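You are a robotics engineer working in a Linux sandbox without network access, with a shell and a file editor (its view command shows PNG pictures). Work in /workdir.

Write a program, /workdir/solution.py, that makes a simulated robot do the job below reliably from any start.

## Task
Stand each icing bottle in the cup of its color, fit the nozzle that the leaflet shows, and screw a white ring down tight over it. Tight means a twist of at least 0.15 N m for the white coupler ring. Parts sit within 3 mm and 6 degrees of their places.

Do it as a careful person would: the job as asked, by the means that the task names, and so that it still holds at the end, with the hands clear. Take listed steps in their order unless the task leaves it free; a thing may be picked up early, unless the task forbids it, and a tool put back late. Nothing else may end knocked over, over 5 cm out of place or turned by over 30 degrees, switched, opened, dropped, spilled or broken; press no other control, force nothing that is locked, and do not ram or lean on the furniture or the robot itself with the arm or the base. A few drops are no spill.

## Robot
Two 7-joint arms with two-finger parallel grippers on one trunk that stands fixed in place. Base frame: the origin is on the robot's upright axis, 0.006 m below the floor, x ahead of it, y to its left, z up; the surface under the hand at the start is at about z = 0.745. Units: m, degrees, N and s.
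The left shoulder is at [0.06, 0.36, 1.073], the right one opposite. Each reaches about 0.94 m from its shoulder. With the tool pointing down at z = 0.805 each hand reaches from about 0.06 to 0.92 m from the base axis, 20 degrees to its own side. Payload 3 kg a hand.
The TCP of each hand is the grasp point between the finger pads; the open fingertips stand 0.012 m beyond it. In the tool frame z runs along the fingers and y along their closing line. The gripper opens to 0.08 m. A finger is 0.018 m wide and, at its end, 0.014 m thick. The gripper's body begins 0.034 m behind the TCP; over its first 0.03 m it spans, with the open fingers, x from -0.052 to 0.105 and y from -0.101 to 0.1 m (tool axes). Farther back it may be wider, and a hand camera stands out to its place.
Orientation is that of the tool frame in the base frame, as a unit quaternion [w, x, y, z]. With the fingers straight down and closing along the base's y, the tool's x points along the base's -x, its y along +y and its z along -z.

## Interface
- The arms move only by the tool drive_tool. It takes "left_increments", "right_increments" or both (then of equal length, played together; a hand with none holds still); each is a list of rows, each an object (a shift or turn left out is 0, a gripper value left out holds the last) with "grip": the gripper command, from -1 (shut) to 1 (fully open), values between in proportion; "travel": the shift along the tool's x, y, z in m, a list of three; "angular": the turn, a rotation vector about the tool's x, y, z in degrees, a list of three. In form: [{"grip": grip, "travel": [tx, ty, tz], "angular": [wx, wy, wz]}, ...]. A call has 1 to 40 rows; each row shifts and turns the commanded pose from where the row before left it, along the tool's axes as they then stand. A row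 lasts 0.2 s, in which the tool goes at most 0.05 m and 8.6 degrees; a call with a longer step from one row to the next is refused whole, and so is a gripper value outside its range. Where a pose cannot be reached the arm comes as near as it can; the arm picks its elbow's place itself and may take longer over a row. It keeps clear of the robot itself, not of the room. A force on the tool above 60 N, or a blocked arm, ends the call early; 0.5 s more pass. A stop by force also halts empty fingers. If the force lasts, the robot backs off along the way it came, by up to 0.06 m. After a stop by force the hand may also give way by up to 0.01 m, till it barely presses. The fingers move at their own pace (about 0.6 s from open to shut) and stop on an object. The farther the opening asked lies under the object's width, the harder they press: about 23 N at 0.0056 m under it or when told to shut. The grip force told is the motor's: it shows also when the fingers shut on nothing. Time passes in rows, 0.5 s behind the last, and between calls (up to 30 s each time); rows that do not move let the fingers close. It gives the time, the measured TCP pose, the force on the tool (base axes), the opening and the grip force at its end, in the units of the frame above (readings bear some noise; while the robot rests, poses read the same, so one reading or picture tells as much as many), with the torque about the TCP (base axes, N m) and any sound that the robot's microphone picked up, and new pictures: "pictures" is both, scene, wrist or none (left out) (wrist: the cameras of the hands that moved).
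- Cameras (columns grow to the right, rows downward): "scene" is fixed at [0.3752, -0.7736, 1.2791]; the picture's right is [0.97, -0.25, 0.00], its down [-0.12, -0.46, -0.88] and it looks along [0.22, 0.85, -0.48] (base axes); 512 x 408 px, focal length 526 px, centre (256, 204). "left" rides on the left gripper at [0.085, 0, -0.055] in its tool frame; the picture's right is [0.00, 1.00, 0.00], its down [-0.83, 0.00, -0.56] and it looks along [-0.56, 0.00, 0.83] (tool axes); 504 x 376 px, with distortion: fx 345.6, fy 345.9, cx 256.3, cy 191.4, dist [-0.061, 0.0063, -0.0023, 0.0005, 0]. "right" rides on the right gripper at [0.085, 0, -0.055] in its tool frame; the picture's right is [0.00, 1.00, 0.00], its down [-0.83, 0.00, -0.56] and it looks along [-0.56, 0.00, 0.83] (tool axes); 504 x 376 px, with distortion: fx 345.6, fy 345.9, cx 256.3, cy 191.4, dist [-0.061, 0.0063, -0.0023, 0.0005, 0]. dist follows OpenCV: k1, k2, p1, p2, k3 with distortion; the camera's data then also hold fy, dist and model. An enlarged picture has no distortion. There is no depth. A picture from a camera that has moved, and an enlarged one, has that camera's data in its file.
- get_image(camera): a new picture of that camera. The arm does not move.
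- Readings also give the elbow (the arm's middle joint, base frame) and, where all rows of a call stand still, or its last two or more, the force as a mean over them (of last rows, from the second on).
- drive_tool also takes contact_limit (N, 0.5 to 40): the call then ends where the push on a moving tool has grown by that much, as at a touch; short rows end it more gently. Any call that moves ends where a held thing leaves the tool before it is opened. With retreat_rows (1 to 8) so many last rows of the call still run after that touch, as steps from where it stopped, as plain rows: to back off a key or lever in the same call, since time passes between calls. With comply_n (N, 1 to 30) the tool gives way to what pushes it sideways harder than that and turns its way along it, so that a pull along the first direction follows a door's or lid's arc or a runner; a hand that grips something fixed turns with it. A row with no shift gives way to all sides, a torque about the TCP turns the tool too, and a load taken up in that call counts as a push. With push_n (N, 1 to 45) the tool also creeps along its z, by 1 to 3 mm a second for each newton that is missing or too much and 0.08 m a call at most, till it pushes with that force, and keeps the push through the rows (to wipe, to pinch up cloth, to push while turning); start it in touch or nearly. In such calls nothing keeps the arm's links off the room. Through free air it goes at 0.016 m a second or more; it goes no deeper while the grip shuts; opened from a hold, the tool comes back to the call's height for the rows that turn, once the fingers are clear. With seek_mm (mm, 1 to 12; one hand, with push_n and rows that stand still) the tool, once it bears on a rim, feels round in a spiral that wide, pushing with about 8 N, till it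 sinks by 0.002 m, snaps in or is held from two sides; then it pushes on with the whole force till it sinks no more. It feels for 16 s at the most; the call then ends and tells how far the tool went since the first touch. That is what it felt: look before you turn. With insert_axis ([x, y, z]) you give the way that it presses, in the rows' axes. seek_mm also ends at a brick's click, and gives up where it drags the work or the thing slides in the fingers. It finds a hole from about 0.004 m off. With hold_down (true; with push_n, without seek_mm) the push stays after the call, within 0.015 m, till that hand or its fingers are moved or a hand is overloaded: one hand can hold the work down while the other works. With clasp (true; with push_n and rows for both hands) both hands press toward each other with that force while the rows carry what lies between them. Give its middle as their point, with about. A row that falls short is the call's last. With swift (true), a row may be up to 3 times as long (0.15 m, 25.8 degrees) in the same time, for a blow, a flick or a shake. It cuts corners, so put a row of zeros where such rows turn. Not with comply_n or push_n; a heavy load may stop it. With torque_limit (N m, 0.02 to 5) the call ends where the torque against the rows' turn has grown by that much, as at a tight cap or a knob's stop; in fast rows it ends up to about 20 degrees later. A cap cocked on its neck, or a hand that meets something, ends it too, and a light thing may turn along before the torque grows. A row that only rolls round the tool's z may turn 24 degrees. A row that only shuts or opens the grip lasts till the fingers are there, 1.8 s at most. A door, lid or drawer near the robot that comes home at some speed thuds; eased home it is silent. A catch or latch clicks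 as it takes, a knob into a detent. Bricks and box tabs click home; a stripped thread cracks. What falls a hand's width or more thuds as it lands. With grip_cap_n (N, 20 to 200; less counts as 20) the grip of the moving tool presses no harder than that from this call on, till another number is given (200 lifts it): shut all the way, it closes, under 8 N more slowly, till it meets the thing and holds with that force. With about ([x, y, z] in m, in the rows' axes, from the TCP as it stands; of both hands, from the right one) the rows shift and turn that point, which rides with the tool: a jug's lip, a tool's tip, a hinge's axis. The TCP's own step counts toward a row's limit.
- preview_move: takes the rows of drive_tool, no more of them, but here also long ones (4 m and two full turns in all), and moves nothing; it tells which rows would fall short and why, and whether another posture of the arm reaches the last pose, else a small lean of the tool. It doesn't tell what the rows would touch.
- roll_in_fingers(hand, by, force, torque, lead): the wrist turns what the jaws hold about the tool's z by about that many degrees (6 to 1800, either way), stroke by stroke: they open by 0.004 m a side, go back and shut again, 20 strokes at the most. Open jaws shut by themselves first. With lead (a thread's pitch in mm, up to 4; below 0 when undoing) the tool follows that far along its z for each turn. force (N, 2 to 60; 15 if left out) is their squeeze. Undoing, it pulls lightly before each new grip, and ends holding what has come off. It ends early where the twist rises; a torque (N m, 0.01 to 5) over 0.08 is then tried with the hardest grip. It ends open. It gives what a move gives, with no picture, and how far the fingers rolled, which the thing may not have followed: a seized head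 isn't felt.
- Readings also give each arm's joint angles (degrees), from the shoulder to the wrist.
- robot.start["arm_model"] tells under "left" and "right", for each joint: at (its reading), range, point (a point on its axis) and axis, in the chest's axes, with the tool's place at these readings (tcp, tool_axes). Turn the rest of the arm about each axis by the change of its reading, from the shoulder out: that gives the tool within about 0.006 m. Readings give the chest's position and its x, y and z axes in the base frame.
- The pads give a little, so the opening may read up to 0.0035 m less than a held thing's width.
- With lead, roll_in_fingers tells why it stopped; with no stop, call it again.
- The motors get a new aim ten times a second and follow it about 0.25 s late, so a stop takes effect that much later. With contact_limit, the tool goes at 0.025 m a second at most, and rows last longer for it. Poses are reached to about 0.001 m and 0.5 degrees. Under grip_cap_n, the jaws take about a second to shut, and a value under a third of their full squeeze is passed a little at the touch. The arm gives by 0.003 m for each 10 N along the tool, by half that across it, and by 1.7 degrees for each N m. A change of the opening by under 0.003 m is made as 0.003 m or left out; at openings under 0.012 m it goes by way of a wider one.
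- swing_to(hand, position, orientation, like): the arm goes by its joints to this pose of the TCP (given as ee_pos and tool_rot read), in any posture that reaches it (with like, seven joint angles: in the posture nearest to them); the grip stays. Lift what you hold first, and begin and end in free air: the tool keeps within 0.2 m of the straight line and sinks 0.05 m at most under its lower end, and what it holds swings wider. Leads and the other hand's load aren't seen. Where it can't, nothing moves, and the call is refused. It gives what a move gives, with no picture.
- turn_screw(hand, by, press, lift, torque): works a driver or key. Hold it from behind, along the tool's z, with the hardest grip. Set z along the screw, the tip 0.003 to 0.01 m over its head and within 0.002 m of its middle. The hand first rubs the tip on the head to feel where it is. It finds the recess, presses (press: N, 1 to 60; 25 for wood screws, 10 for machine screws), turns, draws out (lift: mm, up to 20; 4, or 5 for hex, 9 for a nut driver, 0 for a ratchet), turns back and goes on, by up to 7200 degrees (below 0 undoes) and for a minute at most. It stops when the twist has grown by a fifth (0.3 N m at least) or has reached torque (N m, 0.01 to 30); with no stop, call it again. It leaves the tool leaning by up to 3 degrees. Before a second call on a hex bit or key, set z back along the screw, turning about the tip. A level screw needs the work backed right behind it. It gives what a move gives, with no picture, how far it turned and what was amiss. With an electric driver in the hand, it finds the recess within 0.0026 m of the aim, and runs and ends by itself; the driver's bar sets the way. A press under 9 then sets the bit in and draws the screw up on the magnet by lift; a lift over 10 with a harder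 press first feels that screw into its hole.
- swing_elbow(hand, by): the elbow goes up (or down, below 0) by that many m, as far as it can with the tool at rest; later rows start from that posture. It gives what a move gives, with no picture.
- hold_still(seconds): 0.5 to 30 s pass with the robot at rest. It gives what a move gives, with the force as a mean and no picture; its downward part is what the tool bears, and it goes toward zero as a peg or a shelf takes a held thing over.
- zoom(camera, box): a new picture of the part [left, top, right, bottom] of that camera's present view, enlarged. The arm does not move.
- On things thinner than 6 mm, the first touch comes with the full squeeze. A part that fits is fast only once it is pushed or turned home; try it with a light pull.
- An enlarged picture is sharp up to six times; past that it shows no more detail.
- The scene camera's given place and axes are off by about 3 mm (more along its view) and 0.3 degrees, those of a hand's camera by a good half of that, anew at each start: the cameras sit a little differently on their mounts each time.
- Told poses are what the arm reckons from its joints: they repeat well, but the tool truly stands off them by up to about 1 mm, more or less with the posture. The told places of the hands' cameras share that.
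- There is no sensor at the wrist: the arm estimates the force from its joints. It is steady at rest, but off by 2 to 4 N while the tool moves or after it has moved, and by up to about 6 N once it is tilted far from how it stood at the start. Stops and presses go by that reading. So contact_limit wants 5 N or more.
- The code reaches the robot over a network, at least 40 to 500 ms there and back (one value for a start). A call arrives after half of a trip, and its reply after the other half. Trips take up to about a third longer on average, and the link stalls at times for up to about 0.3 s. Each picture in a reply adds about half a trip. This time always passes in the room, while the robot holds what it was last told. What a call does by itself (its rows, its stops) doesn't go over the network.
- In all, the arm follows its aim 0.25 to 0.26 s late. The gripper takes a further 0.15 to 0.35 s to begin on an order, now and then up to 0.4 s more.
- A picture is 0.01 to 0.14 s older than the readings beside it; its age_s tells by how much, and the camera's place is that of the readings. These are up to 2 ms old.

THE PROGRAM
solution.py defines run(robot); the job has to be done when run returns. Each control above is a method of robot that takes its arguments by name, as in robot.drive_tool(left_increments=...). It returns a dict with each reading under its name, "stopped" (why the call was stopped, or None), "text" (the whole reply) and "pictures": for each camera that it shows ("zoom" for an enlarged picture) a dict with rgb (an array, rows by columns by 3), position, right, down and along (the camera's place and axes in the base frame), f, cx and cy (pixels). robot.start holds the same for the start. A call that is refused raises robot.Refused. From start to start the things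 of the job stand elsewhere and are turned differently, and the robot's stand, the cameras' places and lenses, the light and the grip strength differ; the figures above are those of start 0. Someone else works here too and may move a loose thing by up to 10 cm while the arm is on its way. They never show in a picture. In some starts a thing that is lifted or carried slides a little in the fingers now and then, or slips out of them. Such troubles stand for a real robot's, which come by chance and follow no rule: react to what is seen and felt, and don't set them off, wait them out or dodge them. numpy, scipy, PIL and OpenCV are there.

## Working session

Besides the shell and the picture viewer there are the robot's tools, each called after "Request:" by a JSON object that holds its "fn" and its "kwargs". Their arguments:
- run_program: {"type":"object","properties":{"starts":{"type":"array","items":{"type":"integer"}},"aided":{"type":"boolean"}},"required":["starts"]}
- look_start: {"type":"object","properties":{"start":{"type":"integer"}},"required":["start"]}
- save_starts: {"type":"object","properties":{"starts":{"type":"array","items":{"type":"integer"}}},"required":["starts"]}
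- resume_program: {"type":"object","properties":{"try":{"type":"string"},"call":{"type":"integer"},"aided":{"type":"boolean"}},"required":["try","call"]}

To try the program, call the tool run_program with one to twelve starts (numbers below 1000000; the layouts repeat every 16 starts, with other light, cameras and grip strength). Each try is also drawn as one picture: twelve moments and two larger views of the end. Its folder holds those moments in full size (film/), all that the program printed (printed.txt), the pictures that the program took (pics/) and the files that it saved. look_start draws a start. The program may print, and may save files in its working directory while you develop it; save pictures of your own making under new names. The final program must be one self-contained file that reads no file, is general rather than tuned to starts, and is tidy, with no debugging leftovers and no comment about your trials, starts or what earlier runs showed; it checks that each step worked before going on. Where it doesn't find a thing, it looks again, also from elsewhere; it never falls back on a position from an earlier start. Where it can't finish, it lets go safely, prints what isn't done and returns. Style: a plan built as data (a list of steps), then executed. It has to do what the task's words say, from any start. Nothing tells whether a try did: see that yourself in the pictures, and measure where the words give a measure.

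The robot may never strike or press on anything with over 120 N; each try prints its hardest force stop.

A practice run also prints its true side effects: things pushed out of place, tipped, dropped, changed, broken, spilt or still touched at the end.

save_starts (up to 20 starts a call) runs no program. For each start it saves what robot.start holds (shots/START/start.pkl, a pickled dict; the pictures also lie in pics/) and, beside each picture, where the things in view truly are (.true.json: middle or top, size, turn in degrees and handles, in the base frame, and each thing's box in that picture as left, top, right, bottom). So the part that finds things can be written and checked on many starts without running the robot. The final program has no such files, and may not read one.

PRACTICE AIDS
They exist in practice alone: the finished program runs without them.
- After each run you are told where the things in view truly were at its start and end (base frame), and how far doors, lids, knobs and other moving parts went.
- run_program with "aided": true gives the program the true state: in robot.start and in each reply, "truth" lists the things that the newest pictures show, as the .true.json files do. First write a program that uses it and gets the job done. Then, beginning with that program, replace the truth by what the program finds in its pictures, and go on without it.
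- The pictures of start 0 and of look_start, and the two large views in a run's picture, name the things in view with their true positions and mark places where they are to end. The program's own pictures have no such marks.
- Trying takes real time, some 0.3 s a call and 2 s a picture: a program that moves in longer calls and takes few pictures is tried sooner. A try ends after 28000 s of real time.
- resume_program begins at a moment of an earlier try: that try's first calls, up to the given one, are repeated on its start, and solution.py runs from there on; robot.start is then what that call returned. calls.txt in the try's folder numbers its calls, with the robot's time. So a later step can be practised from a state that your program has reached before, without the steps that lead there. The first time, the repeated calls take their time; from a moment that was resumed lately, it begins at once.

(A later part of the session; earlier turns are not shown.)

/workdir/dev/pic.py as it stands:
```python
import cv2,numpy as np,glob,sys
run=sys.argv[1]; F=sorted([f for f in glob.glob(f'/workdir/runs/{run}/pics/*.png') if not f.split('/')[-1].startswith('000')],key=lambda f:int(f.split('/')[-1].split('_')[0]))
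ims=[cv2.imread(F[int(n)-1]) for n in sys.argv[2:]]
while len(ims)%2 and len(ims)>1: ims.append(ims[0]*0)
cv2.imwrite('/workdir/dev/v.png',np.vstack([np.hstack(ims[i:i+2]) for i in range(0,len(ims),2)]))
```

```bash
cd /workdir; awk '$1>=165 && $1<=190' runs/034_start171/log.txt | grep -v 'seen\|pic\|hold_' | sed 's/  */ /g; s/ Tz [^ ]*//; s/ j \[.*\] ey [^ ]*//' | cut -d' ' -f2,5- | cut -c1-130 | tail -22;  grep -B2 -h 'drive.*passed its limit' runs/034_start1{71,66}/log.txt | cut -c1-100 | sed 's/  */ /g'; grep 'leaflet {' runs/034_start173/log.txt; python dev/pic.py 034_start173 15 16 17
```

```text
172 drive l 2 [0.5605, -0.0851, 0.8428] F [0.6, -0.8, -0.4] w 0.0278 !! stops so far: 1, the hardest at 60 N
173 drive l 5 [0.656, 0.088, 0.8693] F [-0.3, -1.6, -0.6] w 0.0278 !! stops so far: 1, the hardest at 60 N
174 inhand1 gold nozzle m0.23 d [-1.1 4.6] size 0.958 true off [-191.4 -46.5 112. ] tilt 0
174 SLID
174 PUT left cost 3.25 pitch 0 lean 0 twist -63 open 52 at [559.8 32.1 757.3] tilt 0
175 drive l 11 [0.5597, 0.0318, 0.8689] F [0.0, -0.4, 0.3] w 0.0278 !! stops so far: 1, the hardest at 60 N
176 drive l 18 cl [0.5605, 0.0321, 0.779] F [-1.1, -0.6, 0.3] w 0.0278 !! stops so far: 1, the hardest at 60 N
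177 drive l 1 [0.5597, 0.0323, 0.7795] F [-0.8, -0.3, -1.3] w 0.0278 !! stops so far: 1, the hardest at 60 N
178 drive l 4 cl [0.5595, 0.0327, 0.7613] F [-0.3, -1.3, 0.6] w 0.0278 !! stops so far: 1, the hardest at 60 N
180 drive l 5 cl [0.5597, 0.032, 0.7554] F [-0.7, 0.0, 0.7] w 0.0278 !! stops so far: 1, the hardest at 60 N | stopped in row 5 (l
180 lower -1.9 aim [-0.7 -0. ] end [-0.1 -0.1 -1.9]
181 drive l 1 [0.5597, 0.0319, 0.7553] F [-0.6, -0.1, 0.5] w 0.0518 !! stops so far: 1, the hardest at 60 N
182 drive l 3 [0.5596, 0.0322, 0.8094] F [-0.6, -0.4, 0.5] w 0.0518 !! stops so far: 1, the hardest at 60 N
183 drive l 2 [0.5589, 0.0319, 0.8629] F [-0.4, -0.3, -0.1] w 0.0518 !! stops so far: 1, the hardest at 60 N
184 drive l 2 [0.5462, 0.0392, 0.863] F [-0.4, -1.8, 1.2] w 0.0518 !! stops so far: 1, the hardest at 60 N
185 drive l 1 [0.5455, 0.039, 0.8559] F [-0.1, -0.6, -0.1] w 0.0518 !! stops so far: 1, the hardest at 60 N
187 drive l 1 [0.5453, 0.0389, 0.8636] F [0.2, 0.3, 0.6] w 0.0518 !! stops so far: 1, the hardest at 60 N
188 drive l 18 [0.5761, 0.0331, 0.8608] F [-0.2, -0.1, -0.7] w 0.0518 !! stops so far: 1, the hardest at 60 N
189 drive l 1 [0.5762, 0.0332, 0.8567] F [0.6, -0.5, -0.2] w 0.0518 !! stops so far: 1, the hardest at 60 N
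190 LOST 51 gold nozzle [559.9 31.9 761.5] t0 m0.00 err[ -1.1 116.9 -2.5]/0
190 NEW 51 gold nozzle [559.1 -87.2 761. ] t0 m0.77 err[-1.9 -2.2 -3. ]/0
190 == fit nozzle pink
 168 231.5 15 drive l 12 cl [0.561, -0.0853, 0.7569] F [-0.3, -1.2, 1.3] Tz -0.05 w 0.0518 j
 169 232.8 15 hold_ l 0 [0.5611, -0.0855, 0.756] F [-0.2, -0.3, 1.2] Tz -0.06 w 0.0518 j [3
 170 235.2 15 drive l 1 [0.5612, -0.0855, 0.7563] F [-1.0, -0.9, 1.7] Tz -0.02 w 0.0278 j [
--
 275 374.2 22 drive l 11 cl [0.5362, 0.1391, 0.7538] F [0.1, -0.7, 2.5] Tz -0.06 w 0.0532 j 
 276 375.5 22 hold_ l 0 [0.5363, 0.1391, 0.7541] F [0.1, -0.7, 2.2] Tz -0.06 w 0.0532 j [14
 277 377.3 22 drive l 1 [0.5366, 0.1388, 0.7545] F [0.0, -0.3, 1.8] Tz -0.05 w 0.027 j [14,
  48   68.9    12   leaflet {'pink': 'gold', 'yellow': 'silver', 'green': 'blue'}
```

View /workdir/dev/v.png

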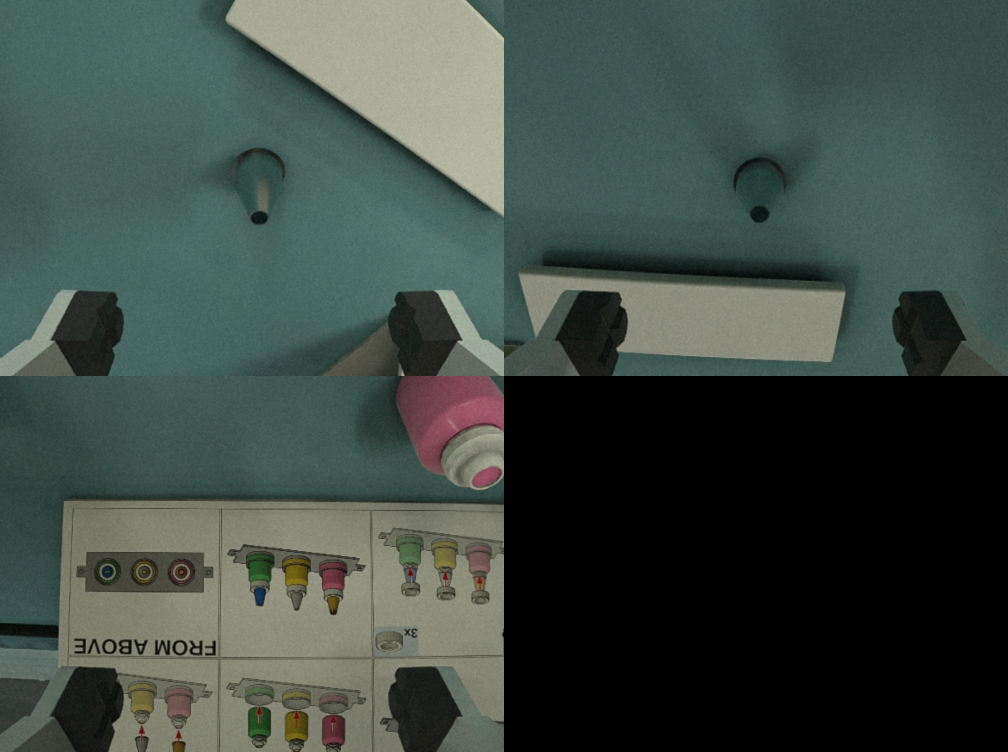

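```bash
cd /workdir; wc -l src/*.py; cat src/50_job.py
```

```text
   93 src/00_head.py
  178 src/10_shapes.py
   57 src/15_gripper.py
  282 src/20_vision.py
  318 src/30_scene.py
  158 src/40_arm.py
  180 src/45_planner.py
  564 src/50_job.py
 1830 total
# ------------------------------------------------------------------------ handling

ENTRY = {'bottle': 20 * MM, 'nozzle': 10 * MM, 'ring': 45 * MM}  # how deep each part goes onto its seat
IN_FINGERS = (0, 1, 10, 0, 0, 0, 5)  # what one camera can tell of a held part, in the tool's axes


def has_stayed(thing, seen):
    return seen.match > 0.25 and norm(seen.middle - thing.middle) < 5 * MM


class Handler:
    """Looks at things and moves them, with one hand at a time while the other one rests."""

    def __init__(self, robot):
        self.arms = [Arm(robot, side) for side in ('left', 'right')]
        self.arm = self.arms[0]  # the one at work
        self.held = None         # the part in its fingers, posed in the tool's frame
        self.first_sight = None  # and how it looked when it was taken
        self.scene = None
        self.surveys = 0

    def use(self, arm):
        for other in self.arms:
            if other is not arm:
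                self.park(other)
        self.arm = arm

    def park(self, arm):
        """Lift the hand to the height of its shoulder, and fold the arm from there."""
        if norm(arm.tool.pos - arm.rest.pos) > 0.02:
            self.arm = arm
            inward = max(-arm.sign * angle_about(X, arm.tool.pos - arm.shoulder, Z), 5)
            aloft = arm.shoulder + turn(Z, -arm.sign * inward) @ (0.56 * X)
            self.travel(arm.upright(aloft, np.clip(arm.posture(arm.tool).twist, -120, 120)))
            arm.fold()

    def travel(self, goal):
        """Go to a pose by a clear route; a held part comes down slowly at the end."""
        arm = self.arm
        arm.raise_elbow()
        load = self.held.skin[::8] if self.held else None
        route = Room(self.scene).route(arm, goal, load) if self.scene else [goal]
        for pose in route:
            if self.held and pose.pos[2] < arm.tool.pos[2] - 5 * MM:
                arm.feel(pose, 5 * MM, 10)
            else:
                arm.move(pose)

    # Looking

    def survey(self):
        """Look over the whole table, from other places each time."""
        forward, aside, height = ((0, 0, 1.06), (0.07, -0.06, 1.03), (-0.03, -0.03, 1.0))[self.surveys % 3]
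        self.surveys += 1
        views = []
        for arm, ys in zip(self.arms, ((0.32, 0.18, 0.02), (-0.5, -0.32, -0.14))):
            self.use(arm)
            self.park(arm)
            for x, y, lean in [(0.46, y, 22) for y in ys] + [(0.62, y, 12) for y in ys[::-1]]:
                rot = turn(X, 8 if y > 0.3 else 0) @ turn(Y, lean) @ DOWN
                self.travel(Pose(np.array([x + forward, y + aside, height]), rot))
                if arm.opening < 0.07:
                    arm.grip(0.08)
                views.append(self.look())
        self.scene = self.scene or Scene(views)
        self.scene.discover(views, closely=False)
        self.follow_leads()

    def look(self):
        return self.arm.look(self.scene and self.scene.leaflet)

    def views_of(self, point, distance, count, headings=range(0, 360, 30), favourite=None):
        """Views of a point from several sides, all by the favourite arm if it can, else by the nearer one."""
        room, views = Room(self.scene), []
        for arm in sorted(self.arms, key=lambda arm: (arm is not favourite, self.remoteness(arm, point))):
            poses = room.viewpoints(arm, point, distance, count, headings)
            if len(poses) >= min(count, 2):
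                self.use(arm)
                for pose in poses:
                    self.travel(pose)
                    views.append(self.look())
                return views
        raise Unseen('no camera can get a view of the place')

    def remoteness(self, arm, point):
        return norm(arm.shoulder - point) - 0.1 * (arm is self.arm)

    def inspect(self, point, favourite=None):
        self.scene.update(self.views_of(point, 0.18, 2, favourite=favourite))

    def examine(self, part):
        """Look closely at a part; tells whether it is there."""
        try:
            self.inspect(part.middle)
        except Unseen:
            self.scene.forget(part)
        return part in self.scene.parts

    def follow_leads(self):
        """Examine the likeliest of the things that might be a missing part."""
        for lead in self.scene.leads[:3]:
            if lead.colour in self.scene.missing(lead.kind):
                self.scene.parts.append(lead)
                self.examine(lead)

    def verify(self, parts):
        """Examine those parts of which there is some doubt."""
        for part in parts:
            if part in self.scene.parts and (part.match < CERTAIN or part.tilt > 10):
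                self.examine(part)

    def search(self, wanted):
        """Look for missing parts, till wanted() lists none: around where one was last,
        all over the table, and where it may hide."""
        scene = self.scene
        foot = scene.leaflet.frame.world(np.outer([-0.45, 0, 0.45], scene.leaflet.width * X))
        nooks = [scene.board, *(cup.middle for cup in scene.cups.values()), *foot]
        traces = [part.middle for part in scene.lost if part.colour in wanted()][-2:]
        for place in [*traces, None, *nooks, None]:
            if not wanted():
                return
            known = list(scene.parts)
            with suppress(Unseen):
                if place is None:
                    self.survey()
                else:
                    scene.update(self.views_of(np.append(place[:2], scene.table + 0.02), 0.3, 3))
                    self.follow_leads()
            self.verify([part for part in scene.parts if part not in known])
        if wanted():
            scene.lost.clear()
            raise DeadEnd(f'no {" or ".join(wanted())} part is to be seen')

    # Taking and setting down

    def pick_up(self, part, hold):
        self.use(hold.arm)
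        try:
            self.close_on(part, hold)
        except Setback:
            self.scene.botched.append(hold.tool)
            raise
        self.scene.parts.remove(part)
        in_hand = Pose(self.arm.tool.local(hold.part.pose.pos) * (X + Z), hold.tool.rot.T @ hold.part.pose.rot)
        self.held = replace(part, pose=in_hand, match=0.0, seated=False)
        self.first_sight = self.sight_of(self.held, self.look())

    def close_on(self, part, hold):
        """Take a last look from just over the part, go down to it and shut the fingers."""
        arm, hover = hold.arm, hold.tool.shifted(-HOVER * hold.tool.axis)
        self.travel(hover)
        arm.grip(hold.opening)
        arm.settle(hover, 1.2 * MM)
        view = self.look()
        seen = refine(part, [view], LEVEL, self.scene.things([part]))
        if self.scene.showing(part, [view]) and not has_stayed(part, seen):
            raise Setback(f'the {part} is no longer where it was')
        arm.feel(hold.tool, 5 * MM, 9)
        if norm(arm.tool.pos - hold.tool.pos) > 4 * MM:
            arm.back_off()
            raise Setback(f'something is in the way of the {part}')
        arm.settle(hold.tool, 1 * MM)
        arm.grip(0)
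        if not -5 * MM < arm.opening - width_at(part, hold.tool) < 6 * MM:
            arm.grip(hold.opening)
            arm.back_off()
            raise Setback(f'the fingers missed the {part}')

    def carried(self):
        """The held part, where it is now."""
        return replace(self.held, pose=self.arm.tool @ self.held.pose)

    def sight_of(self, held, view):
        """How far out along the fingers, and how big, a held part looks."""
        tool = self.arm.tool
        seen = refine(replace(held, pose=tool @ held.pose), [view], IN_FINGERS, axes=tool.rot)
        return replace(seen, pose=tool.inverse() @ seen.pose)

    def has_slid(self, view):
        before, now = self.first_sight, self.sight_of(self.first_sight, view)
        return (abs(now.scale / before.scale - 1) > 0.04 or norm(now.middle - before.middle) > 2 * MM
                or now.match < 0.6 * before.match)

    def set_down(self, seat=None, support=None):
        """Put the held part on its seat, or on the table if it cannot go there as it is held,
        and look at the result."""
        arm, target = self.arm, (seat or self.carried()).middle
        for _ in range(4):
            transfer = Transfer(self.scene, self.arms, self.carried(), seat, target)
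            hold = transfer.setting_down(arm, self.held.pose.inverse())
            if not hold:
                raise Setback(f'there is no room to set the {self.held} down')
            if seat and norm(hold.part.middle - seat.middle) < MM:
                seat, down = None, self.seat_on(support, hold.tool)
            else:
                self.travel(hold.tool.shifted(1.1 * AMPLE * Z))
                down = self.lower(hold.tool, 0) < 15 * MM
            if down:
                self.let_go(hold.opening)
                self.inspect(hold.part.middle, arm)
                return
        raise Setback(f'the {self.held} does not go down')

    def seat_on(self, support, tool):
        """Bring the held part down on its support; tells whether it went home."""
        entry = ENTRY[self.held.kind] * self.held.scale
        self.travel(tool.shifted((entry + 1.1 * AMPLE) * Z))
        view = self.look()
        seen = refine(support, [view], LEVEL, self.scene.things([support]) + [self.carried()])
        steady = has_stayed(support, seen)
        if self.has_slid(view) or not (steady or support.fast):
            return False
        tool = tool.shifted(steady * (seen.middle - support.middle) / 2)
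        if self.lower(tool, min(entry, 20 * MM)) > 4 * MM:
            self.arm.wriggle()
            self.check_held()
        return self.arm.tool.pos[2] - tool.pos[2] < 5 * MM

    def lower(self, tool, entry):
        """Lower the held part till it bears on something; tells how far short of the pose that was."""
        arm, near = self.arm, tool.shifted((entry + 4 * MM) * Z)
        arm.move(tool.shifted((arm.tool.pos - tool.pos) * Z))
        if not arm.feel(near, 5 * MM, 8):
            arm.settle(near)
            arm.feel(tool.shifted(-8 * MM * Z))
        self.check_held()
        return arm.tool.pos[2] - tool.pos[2]

    def check_held(self):
        if self.held and self.arm.opening < 8 * MM:
            part, self.held = self.carried(), None
            self.scene.lost.append(part)
            raise Setback(f'the {part} slipped out of the fingers')

    def let_go(self, opening):
        self.scene.parts.append(self.carried())
        self.held = None
        self.arm.grip(opening)
        self.arm.back_off()

    def recover(self):
        """After a setback: end up with an empty hand."""
        self.arm.wait(2)
        self.check_held()
        if self.held:
            try:
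                self.set_down()
            finally:
                self.check_held()
                if self.held:
                    self.arm.feel(self.arm.tool.shifted((self.scene.table - self.arm.tool.pos[2]) * Z), 5 * MM)
                    self.let_go(self.arm.opening + 15 * MM)


# ------------------------------------------------------------------------ screwing

THREAD = 3 * MM  # nominal pitch
STROKE = 290     # how far the wrist turns at a time
TIGHT = 0.15     # N m
READINGS = 12    # of the torque, for one measure
HARDEST = 50     # N; the push stays under the force at which the robot stops


class Press:
    """Bears down with the fingertips.  The arm gives, so its aim lies deeper than the tool."""
    GIVE, GIVE_ACROSS, CREEP = 0.52 * MM, 0.2 * MM, 0.13 * MM  # for each newton

    def __init__(self, arm, spot):
        self.arm, self.spot = arm, spot
        self.offset = np.zeros(3)  # of the aim, since the touch
        self.idle = arm.force      # what the force reads in free air

    def __enter__(self):
        self.touch(-STROKE / 2)
        return self

    def __exit__(self, *failure):
        self.release()

    def touch(self, twist):
        arm = self.arm
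        arm.settle(arm.upright(self.spot, twist))
        self.idle = arm.force
        if not arm.feel(arm.tool.shifted(-18 * MM * Z), 2 * MM, 6):
            raise Setback('the fingertips found no ring')

    def release(self):
        self.arm.shift(-self.offset, 3)
        self.arm.shift(5 * MM * Z, 1)
        self.offset = np.zeros(3)

    def bear(self, newtons):
        """Push straight down with this force, or as near to it as the robot lets the arm."""
        arm = self.arm
        for _ in range(9):
            force = arm.force - self.idle
            more = np.clip(min(newtons - force[2], HARDEST - arm.force[2]), -14, 14)
            if abs(more) < 2.5 and norm(force[:2]) < 5:
                return
            across = (self.CREEP * more * unit((arm.shoulder - arm.tool.pos) * (X + Y))
                      + self.GIVE_ACROSS * force + 0.3 * (self.spot - arm.tool.pos))
            by = across * (X + Y) - self.GIVE * more * Z
            self.offset += by
            self.check(arm.shift(by, 2))

    def turn(self, newtons, degrees, step):
        """Turn under a push, from a fresh touch if the fingertips have wandered.
        Tells their height and the torque at the end."""
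        arm = self.arm
        if norm((arm.tool.pos - self.spot)[:2]) > 3.2 * MM:
            self.release()
            self.touch(arm.posture(arm.tool).twist)
        self.bear(newtons)
        self.check(arm.roll(degrees, step))
        return arm.tool.pos[2] - FINGERTIP, arm.torque[2]

    def check(self, stopped):
        if stopped:
            self.offset = np.zeros(3)
            raise Setback(stopped)


def over(ring):
    """Where the tool stands just before its fingertips touch a ring's top."""
    return ring.station(RING.height) + (FINGERTIP + 5 * MM) * Z


def run_down(arm, ring):
    """Spin a ring down its thread, stroke by stroke, till it sinks no more."""
    before = np.inf
    for _ in range(7):
        with Press(arm, over(ring)) as press:
            for _ in range(3):
                top, _ = press.turn(14, STROKE / 3, 15)
        ring.pose = ring.pose.shifted((top - ring.station(RING.height)[2]) * Z)
        arm.roll(-STROKE, 24)
        if before - top < 0.55 * THREAD * ring.scale * STROKE / 360:
            return
        before = top


def wrench(arm, ring):
    """Turn a ring till the bottle spins along in its cup, and again under the hardest push if that took
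    too little twist.  Tells the twist, as the mean of several readings against those of the free hand."""
    arm.settle(arm.upright(over(ring), -STROKE / 2))
    idle = []
    for _ in range(READINGS):
        arm.roll(10, 5.1)
        idle.append(arm.torque[2])
    for newtons in (33, 55):
        with Press(arm, over(ring)) as press:
            press.turn(newtons, 30, 5.1)
            twist = np.mean([press.turn(newtons, 10, 5.1)[1] for _ in range(READINGS)]) - np.mean(idle)
        if twist > 2 * TIGHT:
            break
    return twist


# ------------------------------------------------------------------------- the job

KINDS = ('cup', 'bottle', 'nozzle', 'ring')  # a finished stack, from the bottom up
SEATS = {'bottle': 0, 'nozzle': 77 * MM, 'ring': 75 * MM}  # nominal heights over the cup's floor, as first put on
RING_RUN = 8 * MM                                          # how far a ring screws down from there
PLAY = {'bottle': 4.5 * MM, 'nozzle': 3.5 * MM, 'ring': 2.5 * MM}


class Job(Handler):
    """The steps of the job, and the tests of whether they are done."""

    def __init__(self, robot):
        super().__init__(robot)
        self.nozzle_for = {}
        self.fitted = {icing: [] for icing in ICINGS}
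        self.tight = set()
        self.stock_taken = False
        self.walled_in = []

    def read_leaflet(self):
        leaflet = self.scene.leaflet
        facing = angle_about(-Y, leaflet.frame.rot[:, 0], Z)
        for distance, askew in ((0.26, 0), (0.34, 20), (0.3, -20)):
            with suppress(Unseen):
                self.nozzle_for = leaflet.read(*self.views_of(leaflet.last_picture, distance, 1, [facing + askew]))
                return
        raise Setback('the leaflet could not be read')

    def take_stock(self):
        """Make sure of all the parts, and note those that the bottles in their cups would wall in."""
        scene = self.scene
        self.inspect(np.mean([cup.middle for cup in scene.cups.values()], 0))
        self.verify(list(scene.parts))
        with suppress(DeadEnd):
            self.search(lambda: [colour for kind in SHAPES for colour in scene.missing(kind)])
        finished = copy(scene)
        finished.parts = [Thing(shape, scene.scale, Pose(cup.station(SEATS[shape.name]), np.eye(3)))
                          for cup in scene.cups.values() for shape in (BOTTLE, NOZZLES['gold'], RING)]
        self.walled_in = [part for part in scene.parts if part.kind != 'bottle'
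                          and not Transfer(finished, self.arms, part).picking_up(within=DETOUR + 2.5)]
        self.stock_taken = True

    def stack(self, icing):
        """The cup of this colour and the parts that are known to sit on it, from the bottom up."""
        return [self.scene.cups[icing], *itertools.takewhile(self.scene.parts.count, self.fitted[icing])]

    def is_fitted(self, kind, icing):
        return self.scene and len(self.stack(icing)) > KINDS.index(kind)

    def is_tight(self, icing):
        return icing in self.tight

    def loose(self):
        return [part for part in self.scene.parts if not any(part in self.stack(icing) for icing in ICINGS)]

    def in_the_way(self):
        """Nozzles and rings that the bottles yet to come would stand on or wall in."""
        cups = [self.scene.cups[icing] for icing in ICINGS if self.scene and not self.is_fitted('bottle', icing)]
        return [part for cup in cups for part in self.loose() if part.kind != 'bottle'
                and (norm(part.middle - cup.middle) < 0.06 or part in self.walled_in)]

    def clear_caddy(self):
        """Move one such part to the free table."""
        for part in self.in_the_way():
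            if not self.examine(part) or self.carry(part):
                return
        raise DeadEnd('there is no room to take what is in the way')

    def carry(self, part, seat=None, support=None):
        """Move a part toward its seat, or first a neighbour that blocks it; tells whether that could be done."""
        hold = Transfer(self.scene, self.arms, part, seat).picking_up()
        if hold:
            self.pick_up(part, hold)
            self.set_down(seat, support)
            return True
        for other in sorted(self.loose(), key=lambda other: norm(other.middle - part.middle))[1:4]:
            without = copy(self.scene)
            without.parts = [kept for kept in self.scene.parts if kept is not other]
            if other in self.scene.parts and Transfer(without, self.arms, part).picking_up():
                hold = self.examine(other) and Transfer(self.scene, self.arms, other).picking_up()
                if hold:
                    self.pick_up(other, hold)
                    self.set_down()
                    return True
        return False

    def fit(self, kind, icing):
        """Bring a part onto its seat, or one stage nearer to it."""
        colour = {'bottle': icing, 'nozzle': self.nozzle_for.get(icing), 'ring': 'white'}[kind]
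        below = self.stack(icing)
        support = below[kind != 'bottle']

        def candidates():
            return sorted((part for part in self.loose() if part.colour == colour),
                          key=lambda part: norm((part.middle - support.middle)[:2]))

        def on_seat():
            for part in candidates():
                off = part.pose.pos - support.station(SEATS[kind])
                if norm(off[:2]) < PLAY[kind] and -7 * MM < off[2] < 4 * MM and part.tilt < 6:
                    return part
            return None

        for other in self.loose():
            if other.colour != colour and norm((other.middle - support.middle)[:2]) < 0.035:
                if self.examine(other) and not self.carry(other):
                    raise DeadEnd(f'the {other} is in the way')
                return
        self.search(lambda: [] if candidates() else [colour])
        part = candidates()[0]
        if self.examine(part) and self.stack(icing) == below and not on_seat():
            seat = replace(part, pose=Pose(support.station(SEATS[kind]), np.eye(3)))
            if not self.carry(part, seat, support):
                raise DeadEnd(f'there is no room to take the {part}')
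        part = on_seat()
        if part and self.stack(icing) == below:
            part.seated, part.pose = True, part.placed(part.middle, np.eye(3)).pose
            self.fitted[icing] = below[1:] + [part]

    def tighten(self, icing):
        """Screw the ring down with the fingertips on its top, which makes the stack one piece."""
        _, bottle, _, ring = stack = self.stack(icing)
        arm = min(self.arms, key=lambda arm: arm.strain(arm.upright(over(ring))) + self.remoteness(arm, ring.middle))
        for part in stack:
            part.fast = True
        if arm is not self.arm:
            self.inspect(ring.middle, arm)
        self.use(arm)
        hover = arm.upright(over(ring) + HOVER * Z, -STROKE / 2)
        self.travel(hover)
        arm.grip(32.5 * MM * ring.scale)
        arm.settle(hover, 1.2 * MM)
        arm.feel(hover.shifted(-HOVER * Z), 5 * MM)
        try:
            run_down(arm, ring)
            twist = wrench(arm, ring)
        finally:
            arm.grip(0.05)
            arm.back_off()
        self.inspect(ring.middle, arm)
        print(f'the ring on the {icing} bottle took {twist:.2f} N m')
        if ring.pose.pos[2] > bottle.station(SEATS['ring'] - RING_RUN)[2] + 2.5 * MM:
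            raise Setback('the ring did not go down its thread')
        if twist < 1.2 * TIGHT:
            raise Setback('the ring may not be tight yet')
        self.tight.add(icing)


Step = namedtuple('Step', 'name action done needs tries')


def make_plan(job):
    """The steps in their order; each names the steps that have to be done before it."""
    look, read = 'look over the table', 'read the leaflet'
    names = {'bottle': 'stand the {} bottle in its cup', 'nozzle': 'fit the nozzle on the {} bottle',
             'ring': 'put a ring on the {} bottle', 'screw': 'screw the ring on the {} bottle tight'}

    def fitting(kind, icing, *needs):
        return Step(names[kind].format(icing), partial(job.fit, kind, icing),
                    partial(job.is_fitted, kind, icing), [need.format(icing) for need in needs], 8)

    plan = [Step(look, job.survey, lambda: job.scene, [], 2),
            Step(read, job.read_leaflet, lambda: job.nozzle_for, [look], 1),
            Step('find all the parts', job.take_stock, lambda: job.stock_taken, [look], 2),
            Step('clear the caddy', job.clear_caddy, lambda: not job.in_the_way(), [look], 10)]
    plan += [fitting('bottle', icing, look) for icing in ICINGS]
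    plan += [fitting('nozzle', icing, names['bottle'], read) for icing in ICINGS]
    for icing in ICINGS:
        plan += [fitting('ring', icing, names['nozzle']),
                 Step(names['screw'].format(icing), partial(job.tighten, icing),
                      partial(job.is_tight, icing), [names['ring'].format(icing)], 2)]
    return plan


def run(robot):
    """Work at the first step that is open and can be taken, till there is none;
    then go through the plan again for the steps that were given up."""
    job = Job(robot)
    plan = make_plan(job)

    def attempt(name, action):
        """Tells the setback, if there was one."""
        try:
            action()
        except (Setback, robot.Refused) as setback:
            print(f'{name}: {setback}')
            return setback
        return None

    def undone():
        return [step.name for step in plan if not step.done()]

    def next_step(tries):
        return next((step for step in plan if step.name in undone() and tries[step.name] < step.tries
                     and not set(step.needs) & set(undone())), None)

    for _ in range(3):
        tries = Counter()
        while step := next_step(tries):
            setback = attempt(step.name, step.action)
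            tries[step.name] += step.tries if isinstance(setback, DeadEnd) else 1
            if setback:
                attempt('empty the hand', job.recover)
    for arm in job.arms:
        attempt('clear the hands', partial(job.park, arm))
    print('Not done: ' + '; '.join(undone()) if undone() else 'All done.')
```

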